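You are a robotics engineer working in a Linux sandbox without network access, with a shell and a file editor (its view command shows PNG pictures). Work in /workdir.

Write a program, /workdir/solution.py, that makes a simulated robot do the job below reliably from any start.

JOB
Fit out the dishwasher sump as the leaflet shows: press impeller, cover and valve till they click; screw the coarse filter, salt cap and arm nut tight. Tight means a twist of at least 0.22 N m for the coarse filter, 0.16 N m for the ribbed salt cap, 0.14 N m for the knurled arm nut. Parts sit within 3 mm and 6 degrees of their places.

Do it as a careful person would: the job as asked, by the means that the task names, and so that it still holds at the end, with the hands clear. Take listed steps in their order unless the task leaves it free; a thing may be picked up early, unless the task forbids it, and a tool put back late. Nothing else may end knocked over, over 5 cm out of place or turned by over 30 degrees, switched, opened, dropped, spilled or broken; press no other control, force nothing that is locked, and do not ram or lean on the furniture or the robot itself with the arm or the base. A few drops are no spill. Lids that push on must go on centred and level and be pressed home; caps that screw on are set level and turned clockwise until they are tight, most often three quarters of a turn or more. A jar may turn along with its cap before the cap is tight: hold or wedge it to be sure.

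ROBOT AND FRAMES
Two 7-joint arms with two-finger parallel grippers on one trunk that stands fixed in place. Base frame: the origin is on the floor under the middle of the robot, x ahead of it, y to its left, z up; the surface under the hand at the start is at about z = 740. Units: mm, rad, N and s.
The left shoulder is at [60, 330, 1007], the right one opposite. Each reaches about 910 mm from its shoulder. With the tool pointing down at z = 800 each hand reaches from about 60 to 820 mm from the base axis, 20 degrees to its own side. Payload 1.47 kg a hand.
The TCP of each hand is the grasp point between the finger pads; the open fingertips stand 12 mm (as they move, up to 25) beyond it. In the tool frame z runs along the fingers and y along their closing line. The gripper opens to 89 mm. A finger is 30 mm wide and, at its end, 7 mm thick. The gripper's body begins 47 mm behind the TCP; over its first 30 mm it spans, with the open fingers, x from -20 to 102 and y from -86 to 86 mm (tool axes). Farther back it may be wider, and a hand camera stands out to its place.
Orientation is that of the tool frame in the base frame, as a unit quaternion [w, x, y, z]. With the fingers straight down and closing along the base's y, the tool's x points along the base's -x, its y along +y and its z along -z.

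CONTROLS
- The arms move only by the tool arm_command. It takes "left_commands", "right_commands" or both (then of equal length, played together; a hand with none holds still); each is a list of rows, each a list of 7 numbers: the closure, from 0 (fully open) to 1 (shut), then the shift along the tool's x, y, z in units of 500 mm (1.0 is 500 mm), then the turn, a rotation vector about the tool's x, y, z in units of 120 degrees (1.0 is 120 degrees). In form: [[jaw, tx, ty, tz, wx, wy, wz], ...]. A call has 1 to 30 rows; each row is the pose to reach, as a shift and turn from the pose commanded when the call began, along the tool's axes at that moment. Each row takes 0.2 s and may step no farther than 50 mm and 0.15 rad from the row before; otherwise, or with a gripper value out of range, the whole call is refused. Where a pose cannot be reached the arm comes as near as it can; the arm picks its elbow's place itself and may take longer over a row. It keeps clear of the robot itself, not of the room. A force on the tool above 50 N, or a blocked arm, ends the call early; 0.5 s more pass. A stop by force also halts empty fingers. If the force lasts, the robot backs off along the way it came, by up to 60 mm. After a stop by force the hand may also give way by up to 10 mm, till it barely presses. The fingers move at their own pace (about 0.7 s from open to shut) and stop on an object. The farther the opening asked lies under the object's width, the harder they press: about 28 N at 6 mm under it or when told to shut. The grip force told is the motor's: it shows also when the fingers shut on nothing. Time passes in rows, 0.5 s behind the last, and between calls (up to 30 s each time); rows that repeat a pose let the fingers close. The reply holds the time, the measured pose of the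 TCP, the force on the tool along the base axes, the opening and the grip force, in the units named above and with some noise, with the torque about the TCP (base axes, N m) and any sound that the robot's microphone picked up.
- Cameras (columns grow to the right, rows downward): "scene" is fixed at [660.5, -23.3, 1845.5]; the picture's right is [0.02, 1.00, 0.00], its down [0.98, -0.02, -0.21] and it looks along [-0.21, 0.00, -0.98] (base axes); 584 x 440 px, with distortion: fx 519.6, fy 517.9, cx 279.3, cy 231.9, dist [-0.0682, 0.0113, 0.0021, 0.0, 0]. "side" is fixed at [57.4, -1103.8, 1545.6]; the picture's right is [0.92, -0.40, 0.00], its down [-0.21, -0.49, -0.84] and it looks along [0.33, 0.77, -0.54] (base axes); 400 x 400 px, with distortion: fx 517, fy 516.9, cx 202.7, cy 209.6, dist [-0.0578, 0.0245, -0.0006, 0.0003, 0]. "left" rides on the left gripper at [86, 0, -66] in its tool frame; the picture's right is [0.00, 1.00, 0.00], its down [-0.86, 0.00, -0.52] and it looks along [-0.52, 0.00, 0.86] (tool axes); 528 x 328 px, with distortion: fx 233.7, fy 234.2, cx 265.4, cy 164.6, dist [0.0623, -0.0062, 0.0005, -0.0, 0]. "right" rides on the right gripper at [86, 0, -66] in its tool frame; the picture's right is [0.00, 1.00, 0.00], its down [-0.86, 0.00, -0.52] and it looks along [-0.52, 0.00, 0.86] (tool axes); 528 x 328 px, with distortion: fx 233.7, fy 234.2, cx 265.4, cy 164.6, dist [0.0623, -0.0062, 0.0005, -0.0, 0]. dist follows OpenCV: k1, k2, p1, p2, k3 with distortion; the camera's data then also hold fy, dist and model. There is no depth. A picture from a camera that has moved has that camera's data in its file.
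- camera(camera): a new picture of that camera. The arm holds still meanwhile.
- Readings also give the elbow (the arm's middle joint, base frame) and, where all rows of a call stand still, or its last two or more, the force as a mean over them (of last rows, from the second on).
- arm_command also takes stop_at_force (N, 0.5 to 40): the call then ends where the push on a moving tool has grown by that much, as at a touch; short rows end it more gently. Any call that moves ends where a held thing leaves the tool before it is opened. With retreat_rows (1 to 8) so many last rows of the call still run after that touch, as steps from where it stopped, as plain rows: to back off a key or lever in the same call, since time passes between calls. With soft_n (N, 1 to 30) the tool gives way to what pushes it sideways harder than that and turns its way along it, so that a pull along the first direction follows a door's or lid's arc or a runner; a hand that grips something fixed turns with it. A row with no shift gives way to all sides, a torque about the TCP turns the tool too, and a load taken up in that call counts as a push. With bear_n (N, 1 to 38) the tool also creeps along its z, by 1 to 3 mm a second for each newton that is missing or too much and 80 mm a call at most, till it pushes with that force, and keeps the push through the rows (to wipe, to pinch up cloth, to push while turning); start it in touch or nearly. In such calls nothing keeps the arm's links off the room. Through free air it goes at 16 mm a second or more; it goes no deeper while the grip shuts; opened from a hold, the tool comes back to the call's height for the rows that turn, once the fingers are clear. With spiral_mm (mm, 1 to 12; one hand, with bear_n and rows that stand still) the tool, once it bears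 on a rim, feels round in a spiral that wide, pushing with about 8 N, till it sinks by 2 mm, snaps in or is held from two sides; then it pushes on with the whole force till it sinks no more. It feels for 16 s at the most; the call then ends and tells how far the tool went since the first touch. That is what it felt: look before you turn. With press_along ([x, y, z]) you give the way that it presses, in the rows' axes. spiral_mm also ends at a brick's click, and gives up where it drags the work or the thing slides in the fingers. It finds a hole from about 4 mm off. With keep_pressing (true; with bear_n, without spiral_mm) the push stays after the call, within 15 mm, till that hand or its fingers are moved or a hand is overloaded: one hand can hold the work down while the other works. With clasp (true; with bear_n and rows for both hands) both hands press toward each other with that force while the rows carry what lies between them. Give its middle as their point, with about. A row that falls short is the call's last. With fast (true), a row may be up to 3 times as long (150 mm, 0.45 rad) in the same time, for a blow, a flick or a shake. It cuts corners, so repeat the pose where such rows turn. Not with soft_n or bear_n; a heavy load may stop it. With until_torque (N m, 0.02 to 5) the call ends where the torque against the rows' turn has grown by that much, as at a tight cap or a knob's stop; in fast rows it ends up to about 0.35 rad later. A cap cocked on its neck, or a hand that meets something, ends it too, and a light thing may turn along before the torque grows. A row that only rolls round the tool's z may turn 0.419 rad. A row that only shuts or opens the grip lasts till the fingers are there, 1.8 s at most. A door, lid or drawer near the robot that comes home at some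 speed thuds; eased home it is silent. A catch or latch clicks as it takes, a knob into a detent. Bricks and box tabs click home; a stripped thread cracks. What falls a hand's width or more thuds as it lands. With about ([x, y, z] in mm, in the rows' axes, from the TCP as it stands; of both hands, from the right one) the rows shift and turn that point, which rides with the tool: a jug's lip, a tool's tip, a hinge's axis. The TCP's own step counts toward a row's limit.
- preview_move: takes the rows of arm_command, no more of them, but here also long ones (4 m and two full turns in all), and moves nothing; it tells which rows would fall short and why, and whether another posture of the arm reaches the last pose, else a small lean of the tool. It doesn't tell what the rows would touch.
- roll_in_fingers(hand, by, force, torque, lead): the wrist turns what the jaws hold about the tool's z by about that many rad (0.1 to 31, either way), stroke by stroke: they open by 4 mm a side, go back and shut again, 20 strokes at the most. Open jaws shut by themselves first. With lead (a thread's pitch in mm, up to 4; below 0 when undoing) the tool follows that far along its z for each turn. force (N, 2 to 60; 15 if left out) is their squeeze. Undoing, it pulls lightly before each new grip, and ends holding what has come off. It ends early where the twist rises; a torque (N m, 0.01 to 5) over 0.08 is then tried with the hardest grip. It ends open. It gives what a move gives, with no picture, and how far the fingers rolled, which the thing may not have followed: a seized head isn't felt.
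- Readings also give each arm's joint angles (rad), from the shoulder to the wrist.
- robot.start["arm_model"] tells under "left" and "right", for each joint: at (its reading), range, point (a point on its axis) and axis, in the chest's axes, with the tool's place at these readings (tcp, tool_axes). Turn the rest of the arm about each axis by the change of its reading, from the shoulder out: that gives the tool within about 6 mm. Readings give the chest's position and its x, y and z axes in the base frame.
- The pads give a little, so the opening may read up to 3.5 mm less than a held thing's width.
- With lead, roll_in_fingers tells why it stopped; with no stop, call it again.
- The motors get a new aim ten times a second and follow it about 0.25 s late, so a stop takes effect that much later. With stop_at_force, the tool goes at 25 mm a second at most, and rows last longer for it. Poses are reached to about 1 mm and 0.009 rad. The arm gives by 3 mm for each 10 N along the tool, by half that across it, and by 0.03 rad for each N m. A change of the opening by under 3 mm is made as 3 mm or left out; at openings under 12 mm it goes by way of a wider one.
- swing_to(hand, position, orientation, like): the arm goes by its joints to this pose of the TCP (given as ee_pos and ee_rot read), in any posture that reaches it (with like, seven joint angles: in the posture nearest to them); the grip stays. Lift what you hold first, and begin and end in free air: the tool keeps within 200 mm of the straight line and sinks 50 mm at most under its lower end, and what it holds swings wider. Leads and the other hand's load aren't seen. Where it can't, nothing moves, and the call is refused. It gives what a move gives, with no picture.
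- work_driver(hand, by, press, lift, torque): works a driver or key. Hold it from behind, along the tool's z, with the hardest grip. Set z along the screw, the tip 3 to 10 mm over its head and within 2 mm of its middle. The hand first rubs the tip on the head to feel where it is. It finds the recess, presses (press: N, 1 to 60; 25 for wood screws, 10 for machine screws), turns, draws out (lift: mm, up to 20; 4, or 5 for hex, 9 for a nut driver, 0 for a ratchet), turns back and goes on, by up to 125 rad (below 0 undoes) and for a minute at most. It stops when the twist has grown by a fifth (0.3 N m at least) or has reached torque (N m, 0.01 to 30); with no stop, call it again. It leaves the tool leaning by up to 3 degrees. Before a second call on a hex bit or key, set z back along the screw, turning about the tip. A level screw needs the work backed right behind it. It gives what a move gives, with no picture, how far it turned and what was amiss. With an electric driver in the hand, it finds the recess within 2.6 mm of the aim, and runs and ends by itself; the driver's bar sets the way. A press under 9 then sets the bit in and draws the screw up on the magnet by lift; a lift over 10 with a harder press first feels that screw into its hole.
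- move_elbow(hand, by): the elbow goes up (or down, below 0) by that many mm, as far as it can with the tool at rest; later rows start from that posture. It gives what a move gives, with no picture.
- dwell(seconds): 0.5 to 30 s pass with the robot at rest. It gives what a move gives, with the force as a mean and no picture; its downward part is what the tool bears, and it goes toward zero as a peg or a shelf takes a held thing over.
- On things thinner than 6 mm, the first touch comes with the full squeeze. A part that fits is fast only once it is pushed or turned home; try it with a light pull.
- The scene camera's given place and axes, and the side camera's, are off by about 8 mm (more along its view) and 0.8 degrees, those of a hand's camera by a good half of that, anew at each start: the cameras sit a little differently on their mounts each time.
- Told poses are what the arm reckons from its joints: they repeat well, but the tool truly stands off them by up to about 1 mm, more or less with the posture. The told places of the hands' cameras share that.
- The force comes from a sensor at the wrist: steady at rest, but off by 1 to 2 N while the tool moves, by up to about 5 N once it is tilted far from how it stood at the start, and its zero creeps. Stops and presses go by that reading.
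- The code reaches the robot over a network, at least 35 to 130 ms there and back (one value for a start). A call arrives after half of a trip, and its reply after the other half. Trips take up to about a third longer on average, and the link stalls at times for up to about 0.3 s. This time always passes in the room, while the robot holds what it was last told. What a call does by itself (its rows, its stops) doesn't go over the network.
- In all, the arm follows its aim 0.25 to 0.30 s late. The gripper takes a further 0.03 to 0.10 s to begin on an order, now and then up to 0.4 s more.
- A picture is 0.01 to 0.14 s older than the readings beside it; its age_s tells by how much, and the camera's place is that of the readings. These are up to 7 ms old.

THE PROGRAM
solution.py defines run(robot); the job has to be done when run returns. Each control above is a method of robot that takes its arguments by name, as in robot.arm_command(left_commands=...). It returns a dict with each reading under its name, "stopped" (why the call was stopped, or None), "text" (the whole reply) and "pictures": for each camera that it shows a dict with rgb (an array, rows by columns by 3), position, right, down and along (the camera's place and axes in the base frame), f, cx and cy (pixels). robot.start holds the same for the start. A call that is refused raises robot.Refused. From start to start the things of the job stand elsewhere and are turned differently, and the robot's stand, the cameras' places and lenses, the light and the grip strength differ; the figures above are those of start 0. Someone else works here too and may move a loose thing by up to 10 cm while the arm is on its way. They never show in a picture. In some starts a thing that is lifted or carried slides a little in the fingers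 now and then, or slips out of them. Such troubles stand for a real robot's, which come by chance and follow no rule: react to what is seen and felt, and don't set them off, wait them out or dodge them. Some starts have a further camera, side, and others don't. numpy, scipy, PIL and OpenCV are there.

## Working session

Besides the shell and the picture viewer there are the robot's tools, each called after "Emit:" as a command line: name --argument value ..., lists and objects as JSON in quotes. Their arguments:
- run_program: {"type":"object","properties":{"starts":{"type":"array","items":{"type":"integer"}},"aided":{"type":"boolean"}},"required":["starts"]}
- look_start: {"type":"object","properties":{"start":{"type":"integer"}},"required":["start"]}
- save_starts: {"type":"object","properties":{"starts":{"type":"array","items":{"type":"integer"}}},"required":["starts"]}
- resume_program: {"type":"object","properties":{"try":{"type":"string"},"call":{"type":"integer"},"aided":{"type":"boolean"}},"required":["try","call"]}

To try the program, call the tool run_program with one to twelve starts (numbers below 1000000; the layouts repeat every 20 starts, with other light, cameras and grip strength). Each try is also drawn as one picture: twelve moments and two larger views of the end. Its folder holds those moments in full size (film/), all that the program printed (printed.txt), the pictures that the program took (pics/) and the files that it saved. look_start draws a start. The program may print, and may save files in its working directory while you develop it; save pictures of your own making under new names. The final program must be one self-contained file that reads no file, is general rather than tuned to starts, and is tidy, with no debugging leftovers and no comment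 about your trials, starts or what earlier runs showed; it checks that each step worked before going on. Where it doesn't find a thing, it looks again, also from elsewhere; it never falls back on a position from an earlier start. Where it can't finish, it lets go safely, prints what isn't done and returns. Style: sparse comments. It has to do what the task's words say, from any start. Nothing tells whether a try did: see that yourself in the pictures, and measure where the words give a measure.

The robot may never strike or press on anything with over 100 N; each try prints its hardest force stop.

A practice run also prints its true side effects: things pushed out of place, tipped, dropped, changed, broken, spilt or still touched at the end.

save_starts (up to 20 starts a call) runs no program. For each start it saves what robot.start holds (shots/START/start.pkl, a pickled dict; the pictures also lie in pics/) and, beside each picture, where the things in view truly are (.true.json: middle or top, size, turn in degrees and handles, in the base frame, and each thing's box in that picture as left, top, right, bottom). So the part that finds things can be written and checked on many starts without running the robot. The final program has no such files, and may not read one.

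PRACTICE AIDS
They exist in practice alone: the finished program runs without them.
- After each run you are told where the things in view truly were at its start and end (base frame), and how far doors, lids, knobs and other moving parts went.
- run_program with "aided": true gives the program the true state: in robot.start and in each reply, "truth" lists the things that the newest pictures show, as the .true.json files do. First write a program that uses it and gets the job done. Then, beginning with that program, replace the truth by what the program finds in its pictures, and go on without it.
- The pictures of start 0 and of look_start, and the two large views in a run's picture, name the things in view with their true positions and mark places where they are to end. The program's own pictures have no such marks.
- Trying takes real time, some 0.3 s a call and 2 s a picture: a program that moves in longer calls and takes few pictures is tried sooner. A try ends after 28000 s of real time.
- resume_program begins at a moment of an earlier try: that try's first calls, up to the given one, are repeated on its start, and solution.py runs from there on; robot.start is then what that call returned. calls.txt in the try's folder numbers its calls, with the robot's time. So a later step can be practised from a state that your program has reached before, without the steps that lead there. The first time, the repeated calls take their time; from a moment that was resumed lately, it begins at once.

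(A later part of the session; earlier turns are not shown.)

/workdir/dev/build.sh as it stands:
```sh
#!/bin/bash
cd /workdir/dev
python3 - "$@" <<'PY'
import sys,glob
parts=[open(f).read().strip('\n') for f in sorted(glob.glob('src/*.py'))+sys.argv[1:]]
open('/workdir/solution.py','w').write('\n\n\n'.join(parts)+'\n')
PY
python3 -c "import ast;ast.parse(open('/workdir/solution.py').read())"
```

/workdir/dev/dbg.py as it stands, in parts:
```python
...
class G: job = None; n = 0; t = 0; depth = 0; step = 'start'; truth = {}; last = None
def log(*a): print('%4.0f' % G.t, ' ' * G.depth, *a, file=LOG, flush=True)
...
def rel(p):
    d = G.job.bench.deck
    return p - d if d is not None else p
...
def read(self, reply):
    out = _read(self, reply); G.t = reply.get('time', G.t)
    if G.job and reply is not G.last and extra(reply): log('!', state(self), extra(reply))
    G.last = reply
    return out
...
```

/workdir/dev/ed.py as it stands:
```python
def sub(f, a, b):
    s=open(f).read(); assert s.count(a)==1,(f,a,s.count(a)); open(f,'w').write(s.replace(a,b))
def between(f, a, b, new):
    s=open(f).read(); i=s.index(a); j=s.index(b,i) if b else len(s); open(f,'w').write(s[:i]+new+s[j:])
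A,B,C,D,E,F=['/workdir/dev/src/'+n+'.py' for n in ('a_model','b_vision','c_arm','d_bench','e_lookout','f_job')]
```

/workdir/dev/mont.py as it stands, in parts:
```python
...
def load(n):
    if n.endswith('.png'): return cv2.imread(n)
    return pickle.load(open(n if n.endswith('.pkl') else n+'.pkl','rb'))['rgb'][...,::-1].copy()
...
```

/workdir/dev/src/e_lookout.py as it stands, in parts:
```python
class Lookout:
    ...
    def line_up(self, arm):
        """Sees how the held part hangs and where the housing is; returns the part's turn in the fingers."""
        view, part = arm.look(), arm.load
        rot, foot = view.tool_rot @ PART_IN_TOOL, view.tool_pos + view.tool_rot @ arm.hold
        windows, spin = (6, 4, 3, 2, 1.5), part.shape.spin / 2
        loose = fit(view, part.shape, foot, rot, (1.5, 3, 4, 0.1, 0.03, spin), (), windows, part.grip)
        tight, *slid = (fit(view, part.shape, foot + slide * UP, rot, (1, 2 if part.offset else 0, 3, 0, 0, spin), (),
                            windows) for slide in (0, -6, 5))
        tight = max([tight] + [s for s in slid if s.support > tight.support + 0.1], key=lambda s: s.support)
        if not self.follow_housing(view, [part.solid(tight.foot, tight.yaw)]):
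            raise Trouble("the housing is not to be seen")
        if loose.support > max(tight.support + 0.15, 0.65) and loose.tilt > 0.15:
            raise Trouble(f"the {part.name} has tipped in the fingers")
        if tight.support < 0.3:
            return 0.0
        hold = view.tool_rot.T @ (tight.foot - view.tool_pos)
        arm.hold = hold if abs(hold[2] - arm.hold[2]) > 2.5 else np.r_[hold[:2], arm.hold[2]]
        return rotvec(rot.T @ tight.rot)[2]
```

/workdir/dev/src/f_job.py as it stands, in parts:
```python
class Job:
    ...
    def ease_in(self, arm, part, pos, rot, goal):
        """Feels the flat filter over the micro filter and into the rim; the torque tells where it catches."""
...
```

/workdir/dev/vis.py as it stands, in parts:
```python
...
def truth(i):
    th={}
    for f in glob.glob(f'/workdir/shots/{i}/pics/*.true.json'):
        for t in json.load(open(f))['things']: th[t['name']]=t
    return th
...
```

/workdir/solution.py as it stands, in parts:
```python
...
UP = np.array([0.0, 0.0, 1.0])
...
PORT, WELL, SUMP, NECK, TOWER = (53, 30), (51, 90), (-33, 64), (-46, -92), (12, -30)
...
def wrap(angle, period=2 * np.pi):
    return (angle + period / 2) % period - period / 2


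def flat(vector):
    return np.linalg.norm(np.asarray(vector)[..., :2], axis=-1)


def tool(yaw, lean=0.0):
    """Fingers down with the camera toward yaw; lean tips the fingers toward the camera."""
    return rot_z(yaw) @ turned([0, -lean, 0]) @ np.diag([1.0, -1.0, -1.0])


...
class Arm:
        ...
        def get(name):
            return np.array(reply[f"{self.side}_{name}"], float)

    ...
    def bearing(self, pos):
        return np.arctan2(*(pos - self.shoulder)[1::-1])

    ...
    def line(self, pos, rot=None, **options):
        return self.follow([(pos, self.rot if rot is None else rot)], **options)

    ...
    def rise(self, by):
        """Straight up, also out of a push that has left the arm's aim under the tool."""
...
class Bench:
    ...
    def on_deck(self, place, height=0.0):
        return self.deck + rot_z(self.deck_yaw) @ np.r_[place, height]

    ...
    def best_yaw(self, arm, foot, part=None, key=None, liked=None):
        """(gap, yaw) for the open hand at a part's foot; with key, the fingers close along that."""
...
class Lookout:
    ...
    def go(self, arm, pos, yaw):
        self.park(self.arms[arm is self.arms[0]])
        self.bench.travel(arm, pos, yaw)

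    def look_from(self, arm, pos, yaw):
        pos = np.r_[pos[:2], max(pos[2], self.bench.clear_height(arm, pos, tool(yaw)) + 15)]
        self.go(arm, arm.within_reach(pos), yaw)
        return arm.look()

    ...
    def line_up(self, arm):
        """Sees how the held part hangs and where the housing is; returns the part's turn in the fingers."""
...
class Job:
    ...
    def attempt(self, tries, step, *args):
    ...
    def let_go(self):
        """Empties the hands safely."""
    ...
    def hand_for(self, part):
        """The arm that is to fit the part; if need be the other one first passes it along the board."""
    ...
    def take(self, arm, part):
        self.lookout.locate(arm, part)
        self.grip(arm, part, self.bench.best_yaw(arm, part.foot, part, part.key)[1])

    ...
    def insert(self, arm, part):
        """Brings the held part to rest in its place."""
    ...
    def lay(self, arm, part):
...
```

```bash
cd /workdir/dev; python3 - <<'E'
exec(open('/workdir/dev/ed.py').read())
sub(E,"abs(hold[2] - arm.hold[2]) > 2.5","abs(hold[2] - arm.hold[2]) > 3.3")
E
cat >> dbg.py <<'E'
G.drop = None
_command = Arm.command
def command(self, rows, **options):
    if G.drop is not None and self.load:
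        rows = [list(r) for r in rows]
        for r in rows:
            G.drop -= 1
            if G.drop < 0: self.jaw = r[0] = 1 - (self.load.width + 6) / 89
        if G.drop < 0: G.drop = None; log('DROP')
    return _command(self, rows, **options)
Arm.command = command
E
cat > /tmp/x4.py <<'E'
import os
_lower = Arm.lower
def lower(self, height, force=6):
    p0, f0, t0 = self.pos, self.force, self.torque
    _lower(self, height, force)
    f, t = self.force - f0, self.torque - t0
    if self.load and self.load.stand:
        lever = np.cross(UP, 1000 * t - np.cross(self.rot @ self.hold, f)) / max(f[2], 2)
        s = G.job.bench.on_deck(SUMP) - self.rot @ self.hold
        log('EASE from', np.round(p0 - s, 1), 'to', np.round(self.pos - s, 1), 'yaw %.1f' % np.degrees(wrap(self.yaw - np.pi / 2 - G.job.bench.deck_yaw, np.pi)), 'F', f, 'lever', np.round(lever[:2]), 'Tz %.2f' % t[2])
Arm.lower = lower
def run(robot):
    rng = np.random.default_rng(int.from_bytes(os.urandom(4), 'little'))
    G.job = job = Job(robot); b, lo = job.bench, job.lookout
    P = {p.name.split()[-1] if p.name.startswith('pump') else p.name.split()[0]: p for p in b.parts}
    job.attempt(3, lo.survey)
    job.attempt(3, job.install, P['micro'])
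    p = P['flat']; G.step = p.name
    try:
        a = job.hand_for(p); job.take(a, p)
        yaw = b.best_yaw(a, b.on_deck(SUMP), p, b.deck_yaw)[1]
        for k in range(5):
            lo.go(a, b.on_deck(SUMP, 34) - tool(yaw) @ a.hold, yaw)
            skew = lo.line_up(a); yaw += wrap(b.deck_yaw + np.pi / 2 - skew - yaw, np.pi)
            an = rng.uniform(0, 7); e = np.array([np.cos(an), np.sin(an), 0]) * rng.uniform(0.8, 2.3); ey = rng.normal(0, 0.008)
            log('TRIAL', e, 'yaw', np.degrees(ey))
            pos = b.on_deck(SUMP, 15) - tool(yaw) @ a.hold
            job.ease_in(a, p, pos + e, tool(yaw + ey), pos[2] - 15)
            log('RESULT %.1f' % (a.pos[2] - pos[2] + 15))
            a.rise(20)
        job.insert(a, p); job.lay(a, p); p.fitted = True
    except Trouble as t:
        log('TROUBLE', t); job.let_go()
    names = list(rng.permutation(['seal', 'short', rng.choice(['thrust', 'bearing'])])) + list(rng.choice(['ribbed', 'knurled', 'cover', 'coarse', 'check', 'impeller'], 2, replace=False))
    for n in names:
        p = P[n]; G.step = p.name
        try:
            a = job.hand_for(p); job.take(a, p)
            yaw = b.best_yaw(a, b.on_deck(p.place, p.rest), p, b.deck_yaw if n == 'short' else None)[1]
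            G.drop = int(rng.integers(3, 24)); log('PLAN', G.drop)
            try:
                lo.go(a, b.on_deck(p.place, p.entry + 22) - tool(yaw) @ a.hold, yaw)
                if G.drop is not None: G.drop = 0; a.line(a.pos)
            except Trouble as t: log('TROUBLE', t)
            G.drop = None; a.load = None; a.jaw = 0.0; p.foot = None
            v = lo.look_from(a, np.r_[a.pos[:2], b.floor + 200], a.yaw)
            t = G.truth.get(p.name)
            if t is None:
                t = {k['name']: k for k in robot.camera(camera='scene')['truth']}.get(p.name)
            log('LANDED', p.name, t and (rel(np.array(t['centre'])), t['foot_top_z'], t['tilt'], t['yaw']))
            if t is None or t['centre'][2] < 700: continue
            c = np.array(t['centre']) + np.r_[rng.normal(0, 15, 2), 0]
            arm = min(job.arms, key=lambda a: flat(c - a.shoulder)); arm.jaw = 0.0
            pos = np.r_[c[:2], b.floor + 190]
            for turn in (1.2, -1.2): lo.look_from(arm, pos, arm.bearing(pos) + arm.sign * turn)
            p.foot = np.r_[t['centre'][:2], t['foot_top_z'][1] - p.height]; p.yaw = np.radians(t['yaw'] + 90)
        except Trouble as t:
            log('TROUBLE', t); job.let_go()
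E
./build.sh dbg.py /tmp/x4.py; python3 -c "import ast;ast.parse(open('/workdir/solution.py').read())"
```

```text
(no output)
```

Emit:
run_program --starts '[80,81,82,83,84,85,86,87,88,89]' --aided true

```text
start 80: the program ran to its end; ended at 388 s after 242 calls; force stops 0; side effects: none; picture: runs/016_start80/film.png
truly, at the start (base frame, mm): micro filter middle [463.0, 135.0, 785.0], turned -90.0 degrees; flat filter middle [598.0, 180.0, 781.0], turned -90.0 degrees; seal ring middle [453.0, -265.0, 764.0], turned -90.0 degrees; bearing ring middle [538.0, -265.0, 765.0], turned -90.0 degrees; short spray arm middle [538.0, -440.0, 769.0], turned 0.0 degrees; thrust washer middle [538.0, -345.0, 764.0], turned -90.0 degrees; pump impeller middle [628.0, 305.0, 774.0], turned -90.0 degrees; pump cover middle [543.0, 305.0, 773.0], turned -90.0 degrees; check valve middle [463.0, 305.0, 776.0], turned -90.0 degrees; coarse filter middle [463.0, 225.0, 790.0], turned -90.0 degrees; ribbed salt cap middle [453.0, -355.0, 771.0], turned -90.0 degrees; knurled arm nut middle [613.0, -305.0, 771.0], turned -90.0 degrees; sump housing middle [538.0, -76.0, 823.0], turned -90.0 degrees; sump kit board middle [538.0, -65.0, 755.0], turned -90.0 degrees
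truly, at the end (base frame, mm): micro filter middle [504.0, 0.0, 801.0], turned -86.0 degrees; flat filter middle [504.0, 0.0, 823.0], turned -90.0 degrees; seal ring middle [489.0, -158.0, 826.0], turned -92.0 degrees; bearing ring middle [538.0, -265.0, 765.0], turned -90.0 degrees; short spray arm middle [550.0, -95.0, 853.0], turned 91.0 degrees; thrust washer middle [536.0, -343.0, 764.0], turned -99.0 degrees; pump impeller middle [628.0, 305.0, 774.0], turned -90.0 degrees; pump cover middle [543.0, 305.0, 773.0], turned -90.0 degrees; check valve middle [463.0, 305.0, 776.0], turned -90.0 degrees; coarse filter middle [504.0, 199.0, 792.0], turned -112.0 degrees; ribbed salt cap middle [489.0, -155.0, 844.0], turned -151.0 degrees; knurled arm nut middle [613.0, -305.0, 771.0], turned -90.0 degrees; sump housing middle [538.0, -76.0, 823.0], turned -90.0 degrees; sump kit board middle [538.0, -65.0, 755.0], turned -90.0 degrees; sump leaflet middle [817.0, -27.0, 873.0], turned -92.0 degrees

start 81: the program ran to its end; ended at 446 s after 295 calls; force stops 0; side effects: none; picture: runs/016_start81/film.png
truly, at the start (base frame, mm): micro filter middle [513.0, 185.0, 785.0], turned -90.0 degrees; flat filter middle [648.0, 230.0, 781.0], turned -90.0 degrees; seal ring middle [503.0, -215.0, 764.0], turned -90.0 degrees; bearing ring middle [588.0, -215.0, 765.0], turned -90.0 degrees; short spray arm middle [588.0, -390.0, 769.0], turned 0.0 degrees; thrust washer middle [588.0, -295.0, 764.0], turned -90.0 degrees; pump impeller middle [678.0, 355.0, 774.0], turned -90.0 degrees; pump cover middle [593.0, 355.0, 773.0], turned -90.0 degrees; check valve middle [513.0, 355.0, 776.0], turned -90.0 degrees; coarse filter middle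 [513.0, 275.0, 790.0], turned -90.0 degrees; ribbed salt cap middle [503.0, -305.0, 771.0], turned -90.0 degrees; knurled arm nut middle [663.0, -255.0, 771.0], turned -90.0 degrees; sump housing middle [588.0, -26.0, 823.0], turned -90.0 degrees; sump kit board middle [588.0, -15.0, 755.0], turned -90.0 degrees
truly, at the end (base frame, mm): micro filter middle [555.0, 50.0, 801.0], turned -85.0 degrees; flat filter middle [555.0, 50.0, 823.0], turned -90.0 degrees; seal ring middle [540.0, -106.0, 827.0], turned -100.0 degrees; bearing ring middle [588.0, -215.0, 765.0], turned -90.0 degrees; short spray arm middle [601.0, -185.0, 806.0], turned -75.0 degrees; thrust washer middle [601.0, -44.0, 848.0], turned -100.0 degrees; pump impeller middle [666.0, 232.0, 774.0], turned -90.0 degrees; pump cover middle [593.0, 355.0, 773.0], turned -90.0 degrees; check valve middle [601.0, 128.0, 776.0], turned -99.0 degrees; coarse filter middle [513.0, 275.0, 790.0], turned -90.0 degrees; ribbed salt cap middle [503.0, -305.0, 771.0], turned -90.0 degrees; knurled arm nut middle [663.0, -255.0, 771.0], turned -90.0 degrees; sump housing middle [588.0, -26.0, 823.0], turned -90.0 degrees; sump kit board middle [588.0, -15.0, 755.0], turned -90.0 degrees; sump leaflet middle [937.0, -53.0, 873.0], turned -95.0 degrees

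start 82: the program ran to its end; ended at 406 s after 252 calls; force stops 0; side effects: sm salt on the floor; picture: runs/016_start82/film.png
truly, at the start (base frame, mm): micro filter middle [563.0, 185.0, 785.0], turned -90.0 degrees; flat filter middle [698.0, 230.0, 781.0], turned -90.0 degrees; seal ring middle [553.0, -215.0, 764.0], turned -90.0 degrees; bearing ring middle [638.0, -215.0, 765.0], turned -90.0 degrees; short spray arm middle [638.0, -390.0, 769.0], turned 0.0 degrees; thrust washer middle [638.0, -295.0, 764.0], turned -90.0 degrees; pump impeller middle [728.0, 355.0, 774.0], turned -90.0 degrees; pump cover middle [643.0, 355.0, 773.0], turned -90.0 degrees; check valve middle [563.0, 355.0, 776.0], turned -90.0 degrees; coarse filter middle [563.0, 275.0, 790.0], turned -90.0 degrees; ribbed salt cap middle [553.0, -305.0, 771.0], turned -90.0 degrees; knurled arm nut middle [713.0, -255.0, 771.0], turned -90.0 degrees; sump housing middle [638.0, -26.0, 823.0], turned -90.0 degrees; sump kit board middle [638.0, -15.0, 755.0], turned -90.0 degrees
truly, at the end (base frame, mm): micro filter middle [605.0, 49.0, 801.0], turned -85.0 degrees; flat filter middle [605.0, 49.0, 823.0], turned -90.0 degrees; seal ring middle [590.0, -108.0, 826.0], turned -93.0 degrees; bearing ring middle [638.0, -215.0, 766.0], turned -90.0 degrees; short spray arm middle [673.0, -207.0, 775.0], turned 33.0 degrees; thrust washer middle [638.0, -295.0, 764.0], turned -90.0 degrees; pump impeller middle [728.0, 355.0, 774.0], turned -90.0 degrees; pump cover middle [643.0, 355.0, 773.0], turned -90.0 degrees; check valve middle [563.0, 355.0, 776.0], turned -90.0 degrees; coarse filter middle [515.0, 273.0, 792.0], turned -92.0 degrees; ribbed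 salt cap middle [545.0, 226.0, 27.0], turned 69.0 degrees; knurled arm nut middle [713.0, -255.0, 771.0], turned -90.0 degrees; sump housing middle [638.0, -26.0, 823.0], turned -90.0 degrees; sump kit board middle [638.0, -15.0, 755.0], turned -90.0 degrees

start 83: the program ran to its end; ended at 469 s after 304 calls; force stops 0; side effects: none; picture: runs/016_start83/film.png
truly, at the start (base frame, mm): micro filter middle [563.0, 135.0, 785.0], turned -90.0 degrees; flat filter middle [698.0, 180.0, 781.0], turned -90.0 degrees; seal ring middle [553.0, -265.0, 764.0], turned -90.0 degrees; bearing ring middle [638.0, -265.0, 765.0], turned -90.0 degrees; short spray arm middle [638.0, -440.0, 769.0], turned 0.0 degrees; thrust washer middle [638.0, -345.0, 764.0], turned -90.0 degrees; pump impeller middle [728.0, 305.0, 774.0], turned -90.0 degrees; pump cover middle [643.0, 305.0, 773.0], turned -90.0 degrees; check valve middle [563.0, 305.0, 776.0], turned -90.0 degrees; coarse filter middle [563.0, 225.0, 790.0], turned -90.0 degrees; ribbed salt cap middle [553.0, -355.0, 771.0], turned -90.0 degrees; knurled arm nut middle [713.0, -305.0, 771.0], turned -90.0 degrees; sump housing middle [638.0, -76.0, 823.0], turned -90.0 degrees; sump kit board middle [638.0, -65.0, 755.0], turned -90.0 degrees
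truly, at the end (base frame, mm): micro filter middle [604.0, 0.0, 801.0], turned -87.0 degrees; flat filter middle [604.0, -1.0, 823.0], turned -90.0 degrees; seal ring middle [590.0, -158.0, 825.0], turned -94.0 degrees; bearing ring middle [636.0, -258.0, 766.0], turned -89.0 degrees; short spray arm middle [669.0, -251.0, 775.0], turned 33.0 degrees; thrust washer middle [647.0, -160.0, 814.0], turned -93.0 degrees; pump impeller middle [728.0, 305.0, 774.0], turned -90.0 degrees; pump cover middle [643.0, 305.0, 773.0], turned -90.0 degrees; check valve middle [691.0, -29.0, 820.0], turned -105.0 degrees; coarse filter middle [563.0, 225.0, 790.0], turned -90.0 degrees; ribbed salt cap middle [605.0, -379.0, 771.0], turned -91.0 degrees; knurled arm nut middle [713.0, -305.0, 771.0], turned -90.0 degrees; sump housing middle [638.0, -76.0, 823.0], turned -90.0 degrees; sump kit board middle [638.0, -65.0, 755.0], turned -90.0 degrees; sump leaflet middle [993.0, 26.0, 873.0], turned -89.0 degrees

start 84: the program ran to its end; ended at 494 s after 317 calls; force stops 0; side effects: none; picture: runs/016_start84/film.png
truly, at the start (base frame, mm): micro filter middle [563.0, 85.0, 785.0], turned -90.0 degrees; flat filter middle [698.0, 130.0, 781.0], turned -90.0 degrees; seal ring middle [553.0, -315.0, 764.0], turned -90.0 degrees; bearing ring middle [638.0, -315.0, 765.0], turned -90.0 degrees; short spray arm middle [638.0, -490.0, 769.0], turned 0.0 degrees; thrust washer middle [638.0, -395.0, 764.0], turned -90.0 degrees; pump impeller middle [728.0, 255.0, 774.0], turned -90.0 degrees; pump cover middle [643.0, 255.0, 773.0], turned -90.0 degrees; check valve middle [563.0, 255.0, 776.0], turned -90.0 degrees; coarse filter middle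 [563.0, 175.0, 790.0], turned -90.0 degrees; ribbed salt cap middle [553.0, -405.0, 771.0], turned -90.0 degrees; knurled arm nut middle [713.0, -355.0, 771.0], turned -90.0 degrees; sump housing middle [638.0, -126.0, 823.0], turned -90.0 degrees
truly, at the end (base frame, mm): micro filter middle [605.0, -50.0, 801.0], turned -85.0 degrees; flat filter middle [605.0, -50.0, 825.0], turned -90.0 degrees; seal ring middle [588.0, -203.0, 828.0], turned -98.0 degrees; bearing ring middle [638.0, -315.0, 765.0], turned -90.0 degrees; short spray arm middle [628.0, -383.0, 773.0], turned 53.0 degrees; thrust washer middle [640.0, -394.0, 764.0], turned -91.0 degrees; pump impeller middle [640.0, 29.0, 774.0], turned -108.0 degrees; pump cover middle [643.0, 255.0, 773.0], turned -90.0 degrees; check valve middle [579.0, 115.0, 776.0], turned -85.0 degrees; coarse filter middle [563.0, 175.0, 790.0], turned -90.0 degrees; ribbed salt cap middle [552.0, -404.0, 771.0], turned -90.0 degrees; knurled arm nut middle [713.0, -354.0, 771.0], turned -92.0 degrees; sump housing middle [638.0, -126.0, 823.0], turned -90.0 degrees; sump kit board middle [638.0, -115.0, 755.0], turned -90.0 degrees; sump leaflet middle [916.0, -35.0, 873.0], turned -92.0 degrees

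start 85: the program ran to its end; ended at 422 s after 269 calls; force stops 0; side effects: none; picture: runs/016_start85/film.png
truly, at the start (base frame, mm): micro filter middle [463.0, 85.0, 785.0], turned -90.0 degrees; flat filter middle [598.0, 130.0, 781.0], turned -90.0 degrees; seal ring middle [453.0, -315.0, 764.0], turned -90.0 degrees; bearing ring middle [538.0, -315.0, 765.0], turned -90.0 degrees; short spray arm middle [538.0, -490.0, 769.0], turned 0.0 degrees; thrust washer middle [538.0, -395.0, 764.0], turned -90.0 degrees; pump impeller middle [628.0, 255.0, 774.0], turned -90.0 degrees; pump cover middle [543.0, 255.0, 773.0], turned -90.0 degrees; check valve middle [463.0, 255.0, 776.0], turned -90.0 degrees; coarse filter middle [463.0, 175.0, 790.0], turned -90.0 degrees; ribbed salt cap middle [453.0, -405.0, 771.0], turned -90.0 degrees; knurled arm nut middle [613.0, -355.0, 771.0], turned -90.0 degrees; sump housing middle [538.0, -126.0, 823.0], turned -90.0 degrees; sump kit board middle [538.0, -115.0, 755.0], turned -90.0 degrees
truly, at the end (base frame, mm): micro filter middle [505.0, -52.0, 801.0], turned -83.0 degrees; flat filter middle [505.0, -51.0, 823.0], turned -90.0 degrees; seal ring middle [492.0, -208.0, 826.0], turned -89.0 degrees; bearing ring middle [538.0, -315.0, 765.0], turned -90.0 degrees; short spray arm middle [553.0, -297.0, 802.0], turned 53.0 degrees; thrust washer middle [538.0, -395.0, 764.0], turned -90.0 degrees; pump impeller middle [599.0, 33.0, 774.0], turned 63.0 degrees; pump cover middle [543.0, 255.0, 773.0], turned -90.0 degrees; check valve middle [466.0, 105.0, 776.0], turned -78.0 degrees; coarse filter middle [463.0, 175.0, 790.0], turned -90.0 degrees; ribbed salt cap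 middle [451.0, -407.0, 771.0], turned -92.0 degrees; knurled arm nut middle [613.0, -355.0, 771.0], turned -90.0 degrees; sump housing middle [538.0, -126.0, 823.0], turned -90.0 degrees; sump kit board middle [538.0, -115.0, 755.0], turned -90.0 degrees; sump leaflet middle [864.0, -22.0, 873.0], turned -75.0 degrees

start 86: the program ran to its end; ended at 264 s after 152 calls; force stops 0; side effects: none; picture: runs/016_start86/film.png
truly, at the start (base frame, mm): micro filter middle [463.0, 85.0, 785.0], turned -90.0 degrees; flat filter middle [598.0, 130.0, 781.0], turned -90.0 degrees; seal ring middle [453.0, -315.0, 764.0], turned -90.0 degrees; bearing ring middle [538.0, -315.0, 765.0], turned -90.0 degrees; short spray arm middle [538.0, -490.0, 769.0], turned 0.0 degrees; thrust washer middle [538.0, -395.0, 764.0], turned -90.0 degrees; pump impeller middle [628.0, 255.0, 774.0], turned -90.0 degrees; pump cover middle [543.0, 255.0, 773.0], turned -90.0 degrees; check valve middle [463.0, 255.0, 776.0], turned -90.0 degrees; coarse filter middle [463.0, 175.0, 790.0], turned -90.0 degrees; ribbed salt cap middle [453.0, -405.0, 771.0], turned -90.0 degrees; knurled arm nut middle [613.0, -355.0, 771.0], turned -90.0 degrees; sump housing middle [538.0, -126.0, 823.0], turned -90.0 degrees; sump kit board middle [538.0, -115.0, 755.0], turned -90.0 degrees
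truly, at the end (base frame, mm): micro filter middle [505.0, -51.0, 801.0], turned -84.0 degrees; flat filter middle [598.0, 130.0, 781.0], turned -90.0 degrees; seal ring middle [490.0, -206.0, 826.0], turned -93.0 degrees; bearing ring middle [551.0, -144.0, 871.0], turned -82.0 degrees; short spray arm middle [542.0, -426.0, 771.0], turned 17.0 degrees; thrust washer middle [538.0, -395.0, 764.0], turned -90.0 degrees; pump impeller middle [682.0, 224.0, 774.0], turned -102.0 degrees; pump cover middle [543.0, 255.0, 773.0], turned -90.0 degrees; check valve middle [529.0, 123.0, 774.0], turned 94.0 degrees; coarse filter middle [464.0, 175.0, 790.0], turned -90.0 degrees; ribbed salt cap middle [453.0, -405.0, 771.0], turned -90.0 degrees; knurled arm nut middle [613.0, -355.0, 771.0], turned -90.0 degrees; sump leaflet middle [886.0, -66.0, 873.0], turned -103.0 degrees; sump housing middle [538.0, -126.0, 823.0], turned -90.0 degrees; sump kit board middle [538.0, -115.0, 755.0], turned -90.0 degrees

start 87: the program ran to its end; ended at 260 s after 148 calls; force stops 0; side effects: none; picture: runs/016_start87/film.png
truly, at the start (base frame, mm): micro filter middle [513.0, 185.0, 785.0], turned -90.0 degrees; flat filter middle [648.0, 230.0, 781.0], turned -90.0 degrees; seal ring middle [503.0, -215.0, 764.0], turned -90.0 degrees; bearing ring middle [588.0, -215.0, 765.0], turned -90.0 degrees; short spray arm middle [588.0, -390.0, 769.0], turned 0.0 degrees; thrust washer middle [588.0, -295.0, 764.0], turned -90.0 degrees; pump impeller middle [678.0, 355.0, 774.0], turned -90.0 degrees; pump cover middle [593.0, 355.0, 773.0], turned -90.0 degrees; check valve middle [513.0, 355.0, 776.0], turned -90.0 degrees; coarse filter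 middle [513.0, 275.0, 790.0], turned -90.0 degrees; ribbed salt cap middle [503.0, -305.0, 771.0], turned -90.0 degrees; knurled arm nut middle [663.0, -255.0, 771.0], turned -90.0 degrees; sump housing middle [588.0, -26.0, 823.0], turned -90.0 degrees; sump kit board middle [588.0, -15.0, 755.0], turned -90.0 degrees
truly, at the end (base frame, mm): micro filter middle [555.0, 50.0, 801.0], turned -86.0 degrees; flat filter middle [648.0, 230.0, 781.0], turned -90.0 degrees; seal ring middle [539.0, -107.0, 826.0], turned -97.0 degrees; bearing ring middle [600.0, -45.0, 849.0], turned -89.0 degrees; short spray arm middle [605.0, -105.0, 819.0], turned 50.0 degrees; thrust washer middle [588.0, -295.0, 764.0], turned -90.0 degrees; pump impeller middle [706.0, 341.0, 774.0], turned -92.0 degrees; pump cover middle [593.0, 355.0, 773.0], turned -90.0 degrees; check valve middle [513.0, 355.0, 776.0], turned -90.0 degrees; coarse filter middle [513.0, 275.0, 790.0], turned -90.0 degrees; ribbed salt cap middle [503.0, -305.0, 771.0], turned -90.0 degrees; knurled arm nut middle [664.0, -256.0, 771.0], turned -86.0 degrees; sump housing middle [588.0, -26.0, 823.0], turned -90.0 degrees; sump kit board middle [588.0, -15.0, 755.0], turned -90.0 degrees; sump leaflet middle [920.0, -5.0, 873.0], turned -99.0 degrees

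start 88: the program ran to its end; ended at 399 s after 264 calls; force stops 0; side effects: none; picture: runs/016_start88/film.png
truly, at the start (base frame, mm): micro filter middle [463.0, 135.0, 785.0], turned -90.0 degrees; flat filter middle [598.0, 180.0, 781.0], turned -90.0 degrees; seal ring middle [453.0, -265.0, 764.0], turned -90.0 degrees; bearing ring middle [538.0, -265.0, 765.0], turned -90.0 degrees; short spray arm middle [538.0, -440.0, 769.0], turned 0.0 degrees; thrust washer middle [538.0, -345.0, 764.0], turned -90.0 degrees; pump impeller middle [628.0, 305.0, 774.0], turned -90.0 degrees; pump cover middle [543.0, 305.0, 773.0], turned -90.0 degrees; check valve middle [463.0, 305.0, 776.0], turned -90.0 degrees; coarse filter middle [463.0, 225.0, 790.0], turned -90.0 degrees; ribbed salt cap middle [453.0, -355.0, 771.0], turned -90.0 degrees; knurled arm nut middle [613.0, -305.0, 771.0], turned -90.0 degrees; sump housing middle [538.0, -76.0, 823.0], turned -90.0 degrees; sump kit board middle [538.0, -65.0, 755.0], turned -90.0 degrees
truly, at the end (base frame, mm):

start 89: the program ran to its end; ended at 351 s after 217 calls; force stops 0; side effects: none; picture: runs/016_start89/film.png
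truly, at the start (base frame, mm): micro filter middle [413.0, 185.0, 785.0], turned -90.0 degrees; flat filter middle [548.0, 230.0, 781.0], turned -90.0 degrees; seal ring middle [403.0, -215.0, 764.0], turned -90.0 degrees; bearing ring middle [488.0, -215.0, 765.0], turned -90.0 degrees; short spray arm middle [488.0, -390.0, 769.0], turned 0.0 degrees; thrust washer middle [488.0, -295.0, 764.0], turned -90.0 degrees; pump impeller middle [578.0, 355.0, 774.0], turned -90.0 degrees; pump cover middle [493.0, 355.0, 773.0], turned -90.0 degrees; check valve middle [413.0, 355.0, 776.0], turned -90.0 degrees; coarse filter middle [413.0, 275.0, 790.0], turned -90.0 degrees; ribbed salt cap middle [403.0, -305.0, 771.0], turned -90.0 degrees; knurled arm nut middle [563.0, -255.0, 771.0], turned -90.0 degrees; sump housing middle [488.0, -26.0, 823.0], turned -90.0 degrees; sump kit board middle [488.0, -15.0, 755.0], turned -90.0 degrees
truly, at the end (base frame, mm): micro filter middle [455.0, 50.0, 801.0], turned -88.0 degrees; flat filter middle [455.0, 49.0, 823.0], turned -90.0 degrees; seal ring middle [405.0, -211.0, 764.0], turned -91.0 degrees; bearing ring middle [496.0, -124.0, 815.0], turned -89.0 degrees; short spray arm middle [493.0, -269.0, 773.0], turned -41.0 degrees; thrust washer middle [488.0, -295.0, 764.0], turned -90.0 degrees; pump impeller middle [546.0, 139.0, 774.0], turned -95.0 degrees; pump cover middle [493.0, 355.0, 773.0], turned -90.0 degrees; check valve middle [413.0, 355.0, 776.0], turned -90.0 degrees; coarse filter middle [455.0, 49.0, 819.0], turned -94.0 degrees; ribbed salt cap middle [403.0, -305.0, 771.0], turned -90.0 degrees; knurled arm nut middle [563.0, -255.0, 771.0], turned -90.0 degrees; sump housing middle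 [488.0, -26.0, 823.0], turned -90.0 degrees; sump kit board middle [488.0, -15.0, 755.0], turned -90.0 degrees; sump leaflet middle [818.0, -87.0, 873.0], turned -87.0 degrees
```

```bash
cd /workdir/dev
cd /workdir/runs; c() { sed 's/  */ /g; s/\[ /[/g; s/ \]/]/g' | cut -c1-150; }; for d in 016_start8[0-4]; do echo "== $d"; grep -hE "TRIAL|EASE|RESULT|TROUBLE" $d/log.txt | c | sed 's/^ *[0-9]* //; s/from //; s/ Tz/ T/'; done
```

```text
== 016_start80
TRIAL [1. -1.4 0.] yaw 0.03203786090856201
EASE [1.1 -1.4 14.8] to [1.1 -1.2 9.4] yaw -0.2 F [-0.1 0. 3.1] lever [0. 13.] T 0.00
EASE [1.2 -0.6 12.2] to [2.2 -1.5 11.9] yaw -0.2 F [-0.3 0.1 3.2] lever [-23. -16.] T 0.00
EASE [0.7 -1.4 14.4] to [1.3 -1.6 9.3] yaw 0.0 F [-0.2 0.5 3.7] lever [-26. -0.] T 0.00
EASE [0. -1.2 12.] to [0. -1.3 9.] yaw -0.1 F [0.8 0.2 3.2] lever [-13. 18.] T -0.02
EASE [-0.2 -0.6 11.6] to [0.3 -0.6 8.9] yaw -0.1 F [-0.2 -0.6 3.6] lever [-2. 32.] T 0.01
EASE [-0.1 0.7 11.2] to [0.1 -0.1 -0.2] yaw -0.1 F [0.1 0.5 3.9] lever [43. 7.] T 0.06
RESULT -0.2
TRIAL [1.1 -1.3 0.] yaw -0.2435225655007636
EASE [1.4 -1.4 15.5] to [1.8 -1.5 12.2] yaw -0.2 F [-0.1 -0.2 3.5] lever [-14. 5.] T 0.00
EASE [0.6 -1.3 14.9] to [0.8 -1.7 9.1] yaw -0.7 F [-0.2 0. 3.3] lever [10. 18.] T 0.01
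EASE [1.1 -0.3 11.9] to [1.4 -0.6 7.9] yaw -0.2 F [-0.4 -0.1 3.5] lever [2. -5.] T 0.00
EASE [1.2 -0.1 10.1] to [0.5 -0.2 -0.2] yaw -0.7 F [0.1 0.3 2.5] lever [-45. -15.] T 0.02
RESULT -0.2
TRIAL [-1. -0.3 0.] yaw -0.12151917508776093
EASE [-0.4 -0.2 14.7] to [-0.3 -0.6 11.5] yaw -0.7 F [0.4 0.3 3.5] lever [31. -4.] T 0.00
EASE [0.6 0.1 13.7] to [1. 0.1 -0.2] yaw -0.7 F [-1.1 0.4 4.6] lever [38. 3.] T 0.01
RESULT -0.2
TRIAL [1.1 0.5 0.] yaw -0.24925783509997093
EASE [1.5 0.6 15.3] to [0.8 0.2 -0.2] yaw -1.0 F [-2.9 0.9 5.] lever [41. -8.] T 0.11
RESULT -0.2
TRIAL [0.7 -0.7 0.] yaw -0.07379455937216084
EASE [1. -0.5 14.7] to [1.4 -1.3 3.9] yaw -1.2 F [-0.2 -0.4 3.6] lever [-5. -3.] T -0.05
EASE [1.6 0.1 6.3] to [1.9 -0.3 3.5] yaw -1.2 F [-0.2 -0.5 3.9] lever [39. 3.] T -0.01
EASE [0.5 -0.3 5.8] to [0.8 -0.5 -0.1] yaw -1.0 F [0.1 -0.6 3.9] lever [-40. 2.] T 0.03
RESULT -0.1
EASE [-0.2 0. 14.7] to [0.5 0.1 9.4] yaw -1.3 F [-0.1 0.3 3.8] lever [-11. 25.] T 0.01
EASE [-0.5 1.6 12.] to [-0.3 0.6 -0.4] yaw -0.9 F [0.2 0.6 2.8] lever [-60. -26.] T 0.00
== 016_start81
TRIAL [1.3 -1.2 0.] yaw -0.6409594716546537
EASE [1.7 -1.1 15.] to [1.9 -1.4 12.] yaw -0.9 F [-0.1 -0.2 3.5] lever [-34. 4.] T -0.01
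EASE [0.9 -0.6 14.5] to [1.5 -0.7 4.1] yaw -0.9 F [-0.3 -0.2 3.2] lever [43. 1.] T 0.02
EASE [-0.1 -0.9 6.8] to [0.1 -1.1 2.] yaw -0.8 F [-1.7 1.1 4.2] lever [-12. 6.] T 0.02
EASE [0.6 -1. 4.1] to [0.6 -1.3 2.] yaw -0.5 F [-2.3 3. 5.4] lever [-33. -8.] T -0.12
EASE [0.8 -0.9 4.2] to [0.8 -1.7 2.3] yaw -0.9 F [-1.2 0.7 6.3] lever [1. 7.] T -0.12
EASE [0.8 -1.1 4.4] to [0.8 -2. 2.1] yaw -1.3 F [-2.5 0.5 7.5] lever [1. 6.] T -0.33
RESULT 3.0
TRIAL [0.3 1.9 0.] yaw 0.7546094568360562
EASE [0.6 1.7 14.9] to [1.6 1.5 11.9] yaw -0.3 F [-0.7 0.8 5.3] lever [-35. 0.] T -0.02
EASE [-0. 1.5 14.1] to [0.3 1.1 8.] yaw -0.3 F [-0.7 0.3 5.1] lever [-20. -25.] T -0.01
EASE [-1.2 0.2 11.1] to [-0.5 0. -0.3] yaw -0.7 F [2. -1.8 3.3] lever [-14. 10.] T -0.07
RESULT -0.3
TRIAL [-1.3 0.3 0.] yaw -0.9157087460781219
EASE [-1.5 0.7 15.1] to [-0.7 0.2 3.7] yaw 0.8 F [0.5 -0.3 3.7] lever [-33. -4.] T 0.02
EASE [-0.1 1. 6.1] to [0.2 0.7 3.9] yaw 0.8 F [0.1 0.2 3.9] lever [56. -22.] T 0.03
EASE [-1. 2. 6.5] to [-0.5 1.7 3.7] yaw 0.8 F [0.2 0.7 3.8] lever [33. 11.] T -0.02
EASE [-2.3 1.5 6.6] to [-1.5 1.2 3.7] yaw 0.8 F [-1.4 0.7 4.1] lever [-43. -6.] T -0.11
EASE [-1.3 2.1 6.3] to [-0.4 1.8 3.4] yaw 0.8 F [-0.1 -0.2 4.7] lever [-12. 7.] T -0.01
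EASE [-0.7 1.4 6.3] to [0.2 1.3 3.7] yaw 0.8 F [0.2 0.3 3.6] lever [-7. -30.] T 0.00
RESULT 5.3
TRIAL [-0.9 0.9 0.] yaw -0.6092119277938289
EASE [-1.3 0.7 15.2] to [-0.2 0.4 1.7] yaw -1.8 F [-1.3 0.4 5.2] lever [-4. 19.] T 0.00
EASE [-0.9 0.2 4.3] to [-1. -0.7 -0.4] yaw -1.7 F [0.1 -0.7 3.3] lever [-31. 17.] T 0.10
RESULT -0.4
TRIAL [-0.6 0.9 0.] yaw -0.10129399628844354
EASE [-0.1 0.6 14.9] to [0.3 0.2 9.9] yaw -0.8 F [0. 0.1 3.7] lever [-11. -44.] T 0.00
EASE [-0.7 -0.5 12.6] to [-0.4 -0.4 3.2] yaw -0.7 F [0. -0.8 3.8] lever [-27. 18.] T 0.02
EASE [0.6 -1.5 6.] to [0.7 -1.8 1.5] yaw -0.8 F [-1.3 0.6 4.2] lever [-22. 11.] T 0.01
EASE [1.2 -2.2 3.9] to [0.9 -2.2 2.5] yaw -1.1 F [-4.4 2. 3.7] lever [65. -37.] T -0.08
EASE [1.1 -1.8 4.7] to [0.3 -2.6 1.5] yaw -1.0 F [0.9 -0.3 2.8] lever [-30. -19.] T 0.02
EASE [1.8 -1.1 4.5] to [2. -1.3 3.5] yaw -0.3 F [-1.8 0. 2.9] lever [17. 0.] T 0.02
RESULT 5.3
EASE [-0.1 0.2 15.1] to [0.4 -0.1 11.4] yaw -0.6 F [0.3 0. 3.7] lever [32. 11.] T 0.01
EASE [1.4 0.5 13.7] to [1.9 0.3 2.9] yaw -0.6 F [-0.9 0.5 5.] lever [37. -4.] T -0.01
EASE [-0.1 0.5 5.5] to [0.6 0.4 -0.8] yaw -0.8 F [0. 0.2 3.6] lever [-45. 4.] T -0.07
== 016_start82
TRIAL [0.3 -1.3 0.] yaw -0.40600361761192594
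EASE [0.2 -1.3 14.7] to [0.6 -1. 9.3] yaw -0.1 F [0. 0.6 3.9] lever [11. 11.] T 0.03
EASE [1.1 -0.6 12.2] to [1.1 -1.1 12.] yaw -0.1 F [-0.4 -0.4 3.9] lever [-25. 5.] T 0.02
EASE [0.1 0.1 14.3] to [1. -0.5 7.4] yaw -0.1 F [0.4 0.5 3.1] lever [24. -14.] T 0.01
EASE [1.1 -0.4 10.1] to [1.6 -0.8 7.7] yaw -0.1 F [-1.2 0.4 4.6] lever [-17. 11.] T 0.00
EASE [0.5 0.5 10.5] to [-0.1 0.2 -0.2] yaw 0.0 F [-1.4 0.6 4.4] lever [27. -1.] T 0.13
RESULT -0.2
TRIAL [0.4 1.6 0.] yaw -0.5693803350292197
EASE [0.2 1.7 14.7] to [1.2 1. 4.] yaw -0.1 F [-0.3 -0.3 4.7] lever [-4. 8.] T 0.02
EASE [0.4 0.7 6.5] to [1.1 0.4 3.8] yaw -0.1 F [-0.9 -0.1 4.] lever [49. -2.] T 0.02
EASE [-0.8 0.6 6.1] to [-0.7 0.6 1.7] yaw -0.5 F [0.4 -0.4 3.3] lever [-11. 6.] T 0.03
EASE [0. 0.5 4.1] to [0.1 0.3 -0.2] yaw 0.0 F [-0.3 0.6 4.6] lever [-26. -5.] T 0.07
RESULT -0.2
TRIAL [1.9 0.5 0.] yaw -0.5059584857267563
EASE [1.5 0.2 14.8] to [2.1 -0.3 11.7] yaw -0.1 F [0.2 0. 3.3] lever [-43. -3.] T 0.01
EASE [0.9 0. 14.1] to [1.4 -0.5 3.3] yaw -0.2 F [-0.5 -0.2 4.6] lever [42. -6.] T -0.01
EASE [-0.5 0.6 5.8] to [0. 0.2 -0.5] yaw -0.1 F [-1. 0.6 4.4] lever [13. -3.] T 0.08
RESULT -0.5
TRIAL [-1. -0.9 0.] yaw -0.48275803804063194
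EASE [-0.8 -1.4 14.8] to [-0.8 -0.8 9.9] yaw -0.3 F [-0.7 0.3 4.8] lever [6. 28.] T 0.01
EASE [-1. -0.6 12.4] to [-1.4 0.3 3.1] yaw -0.8 F [-0.5 0.2 4.1] lever [-38. 11.] T 0.01
EASE [0.1 -1.1 5.2] to [1.7 -0.4 2.9] yaw -0.2 F [-0.9 1.6 3.9] lever [34. -10.] T 0.02
EASE [-0.8 -0.7 5.2] to [-0.4 -0.5 -0.5] yaw -0.2 F [0. 0.6 3.5] lever [-48. -13.] T 0.01
RESULT -0.5
TRIAL [-1. -1.4 0.] yaw 0.4828008955923648
EASE [-0.5 -1.7 14.7] to [-0.2 -1.9 11.4] yaw 0.3 F [-0.3 -0.1 3.] lever [-23. -9.] T 0.00
EASE [-1.2 -2.7 13.6] to [-0.8 -2.8 10.] yaw 0.3 F [-0.8 0.1 3.7] lever [-2. 29.] T 0.02
EASE [-1.3 -2.2 12.8] to [-0.8 -1.9 9.8] yaw 0.8 F [-0.2 0.4 4.2] lever [-8. 21.] T 0.01
EASE [-1.5 -1.7 12.3] to [-1.4 -1.5 9.8] yaw 0.5 F [-0.8 0.1 3.4] lever [1. 32.] T 0.02
EASE [-1.2 -0.3 12.3] to [-1. -0.2 -0.8] yaw 0.3 F [-1.7 1.9 4.9] lever [48. -3.] T -0.07
RESULT -0.8
EASE [0.5 -0. 14.6] to [1. -0.2 11.5] yaw -0.1 F [-0.1 -0.1 3.5] lever [-30. 1.] T 0.00
EASE [-0.8 0.5 13.7] to [-0. 0.1 -0.7] yaw -0.5 F [0.2 -0.1 4.] lever [22. -2.] T 0.05
TROUBLE the bearing ring is not where it was
== 016_start83
TRIAL [1.4 1.6 0.] yaw 0.08745801803398094
EASE [1.4 1.2 15.] to [1.4 0.6 10.2] yaw -0.1 F [0.1 0.1 3.7] lever [-12. -32.] T 0.00
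EASE [1.4 0.4 12.3] to [1.6 -0.4 10.3] yaw -0.6 F [0. 0.5 3.9] lever [7. -38.] T 0.01
EASE [1.3 -1. 12.7] to [1.3 -1.3 11.8] yaw -0.6 F [0.1 0.2 4.7] lever [-43. 2.] T -0.02
EASE [0.7 -0.9 14.3] to [1.2 -0.9 2.1] yaw -0.1 F [-0.5 -0.2 4.1] lever [39. 29.] T 0.05
EASE [-0.2 -1.9 4.5] to [0.1 -2.3 1.8] yaw -0.2 F [-1.3 1.9 5.1] lever [-30. -4.] T 0.11
EASE [1.3 -1.8 4.] to [1.4 -2.1 2.] yaw -0.2 F [1.2 -0.5 3.6] lever [-55. 18.] T 0.03
RESULT 2.5
TRIAL [0.4 1.2 0.] yaw 0.21987785294129514
EASE [0.9 1.1 14.5] to [2.1 0.8 11.5] yaw 0.3 F [-0.4 0.3 4.1] lever [33. -1.] T 0.00
EASE [1.7 0.9 14.4] to [2.1 0.9 10.5] yaw 0.9 F [0.1 -0.3 3.1] lever [-18. -23.] T 0.00
EASE [0.8 0.1 13.2] to [1.3 -0.1 0.] yaw 0.3 F [0.5 -0.2 3.4] lever [-60. 2.] T 0.01
RESULT 0.0
TRIAL [1.7 -0.1 0.] yaw -0.08727160700888
EASE [1.8 -0.7 15.] to [1.9 -0.4 -0.2] yaw 0.4 F [0.5 0. 3.] lever [22. -32.] T 0.02
RESULT -0.2
TRIAL [-0.9 1.2 0.] yaw -0.17924278496061866
EASE [-0.8 1.1 14.3] to [-0.7 0.7 11.7] yaw 0.4 F [-0.3 0.3 4.2] lever [10. -6.] T 0.00
EASE [-0.4 0.9 13.9] to [0.4 0.4 11.7] yaw 0.4 F [-0.5 0.4 3.6] lever [35. -7.] T 0.01
EASE [0.8 0.8 14.1] to [1.8 0.5 11.6] yaw 0.6 F [-0.3 0.6 3.5] lever [24. -23.] T 0.00
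EASE [1.5 0.5 14.4] to [1.8 -0.1 10.5] yaw 0.6 F [0. 0.3 3.6] lever [-18. -48.] T 0.00
EASE [1.1 0.2 12.7] to [1.4 0.3 10.9] yaw 0.1 F [-0.1 -0.1 3.4] lever [11. -43.] T 0.01
EASE [1.1 -0.6 13.6] to [1.1 -0.8 3.6] yaw 0.6 F [-0.9 0.4 4.1] lever [-37. 8.] T 0.00
RESULT 6.2
TRIAL [0.8 -0.3 0.] yaw 0.36524676087977687
EASE [1.4 0.1 14.8] to [1.6 -0.3 3.9] yaw 1.2 F [-0.2 0.3 4.6] lever [-7. 2.] T 0.00
EASE [2.7 0.5 6.3] to [3.3 0.2 3.4] yaw 1.1 F [-0.6 0.7 4.4] lever [29. 4.] T 0.01
EASE [1.7 1. 5.8] to [1.8 0.7 1.8] yaw 0.6 F [-1.7 0.6 3.4] lever [55. 41.] T -0.02
EASE [1.1 -0.1 3.9] to [1.6 -0.2 -0.3] yaw 0.8 F [-0.7 0.1 3.1] lever [30. -19.] T 0.01
RESULT -0.3
EASE [-0.2 -0.2 15.2] to [1.1 -0.1 11.4] yaw 0.5 F [-0.1 -0.3 4.3] lever [41. 14.] T -0.01
EASE [0.5 0.3 14.] to [1. 0.2 3.6] yaw 0.9 F [-0.8 0.8 3.6] lever [-29. -10.] T 0.00
EASE [1.1 1. 6.3] to [1.7 0.6 1.8] yaw 0.5 F [0.4 -0.3 3.9] lever [-50. 46.] T -0.02
EASE [1.5 0.7 4.1] to [2.2 0.5 1.7] yaw 0.5 F [-1.4 1. 3.8] lever [13. 18.] T -0.02
EASE [0.7 -0.1 3.9] to [1.2 -1. -0.5] yaw 0.6 F [0.7 -0.5 4.1] lever [-49. 4.] T -0.11
== 016_start84
TRIAL [-0.4 -0.9 0.] yaw 1.2851126625403755
EASE [-0.8 -0.7 15.4] to [-0.3 -0.9 9.9] yaw 1.2 F [-0.7 0.1 4.4] lever [13. 31.] T 0.00
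EASE [-0.5 0.5 12.7] to [-0.4 0.6 3.9] yaw 1.2 F [-0.9 1.1 4.] lever [31. -2.] T -0.03
EASE [-1.3 0.4 6.4] to [-1.2 0. 3.5] yaw 1.2 F [-0.9 1.1 4.] lever [-29. -17.] T -0.04
EASE [0.3 0.9 5.9] to [0.8 0.7 3.5] yaw 1.4 F [-0.6 1.5 4.5] lever [23. -19.] T -0.05
EASE [-0.3 1.7 6.2] to [-0. 1.3 3.7] yaw 1.4 F [0.4 0.6 3.2] lever [32. -8.] T -0.01
EASE [-1.3 1.4 6.3] to [-0.9 1.3 3.8] yaw 1.4 F [-1. 0.8 4.7] lever [-20. 13.] T -0.02
RESULT 5.5
TRIAL [0.3 -1.1 0.] yaw 1.0906002920596487
EASE [-0. -0.8 15.3] to [0.6 -1.7 11.8] yaw 1.1 F [-0.2 0.2 4.1] lever [-18. 1.] T 0.00
EASE [-0.8 -0.6 14.4] to [-0.3 -1.1 11.8] yaw 1.1 F [0.6 0. 3.3] lever [-28. 27.] T 0.00
EASE [-2.4 0.2 14.1] to [-1.6 0.2 3.6] yaw 0.9 F [-0.8 0.8 3.8] lever [-32. -5.] T -0.01
EASE [-1.7 0.3 6.2] to [-1.5 0. 3.4] yaw 0.9 F [-0.2 -0.5 4.5] lever [-28. 2.] T 0.01
EASE [-0.7 0.7 6.] to [-0.5 -0.4 3.5] yaw 0.9 F [-1. 0.8 3.8] lever [-20. 0.] T -0.04
EASE [0.6 0.4 5.6] to [1.1 -0.2 3.6] yaw 1.1 F [0.7 -0.1 4.] lever [1. -10.] T -0.01
RESULT 4.5
TRIAL [-0.8 1. 0.] yaw -0.47269423209067296
EASE [-0.3 0.9 15.] to [0.3 0.4 3.4] yaw -0.2 F [0. 0.9 3.2] lever [22. -10.] T 0.02
EASE [-1.7 1.6 6.3] to [-1. 1.1 3.6] yaw -0.7 F [-0.7 0.8 3.4] lever [-30. 3.] T 0.00
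EASE [-1. 1.5 5.5] to [-0.9 1. 1.4] yaw -0.5 F [-0.9 0.4 3.2] lever [7. -10.] T 0.06
RESULT 1.4
TRIAL [1. 0.6 0.] yaw -0.26134370274147056
EASE [1.4 0.2 15.1] to [0.9 -0. 11.3] yaw -0.4 F [-0.8 0.5 4.2] lever [-24. -3.] T -0.02
EASE [0.6 0.6 13.8] to [0.7 -0.3 11.5] yaw -0.4 F [-0.6 0.4 4.] lever [-14. -8.] T 0.00
EASE [-0.5 0.4 14.3] to [-0.6 0.2 -0.4] yaw 0.0 F [-1.4 1.5 5.6] lever [-39. -7.] T -0.05
RESULT -0.4
TRIAL [1.3 1.7 0.] yaw -0.7343488575234608
EASE [1.6 1.2 15.3] to [1.9 1.5 11.3] yaw -1.0 F [-0.1 -0.7 3.4] lever [-28. -1.] T 0.02
EASE [0.6 1.3 14.] to [0.9 0.8 11.5] yaw -0.5 F [0.2 -0.5 3.2] lever [-54. 10.] T 0.02
EASE [-0.3 1.7 13.9] to [-0.1 1.2 3.] yaw -1.2 F [-1.1 -0.3 4.8] lever [47. 11.] T 0.01
EASE [-1.2 1.7 5.8] to [-1. 1.2 3.3] yaw -0.7 F [-0.9 1.1 4.3] lever [-11. -13.] T -0.03
EASE [-0.3 2.7 5.3] to [-0.2 2.6 1.2] yaw -0.7 F [-0.2 0.1 4.2] lever [-41. 47.] T -0.01
RESULT 1.2
EASE [0.2 0.4 15.4] to [0.6 -0.5 10.3] yaw 0.1 F [-0.6 0.9 4.8] lever [-9. 18.] T 0.02
EASE [-0.6 1.3 12.3] to [-0.3 1.5 1.4] yaw -0.2 F [-1.1 0.9 4.5] lever [-25. 37.] T 0.00
TROUBLE the right hand met something
TROUBLE the fingers missed the check valve
```

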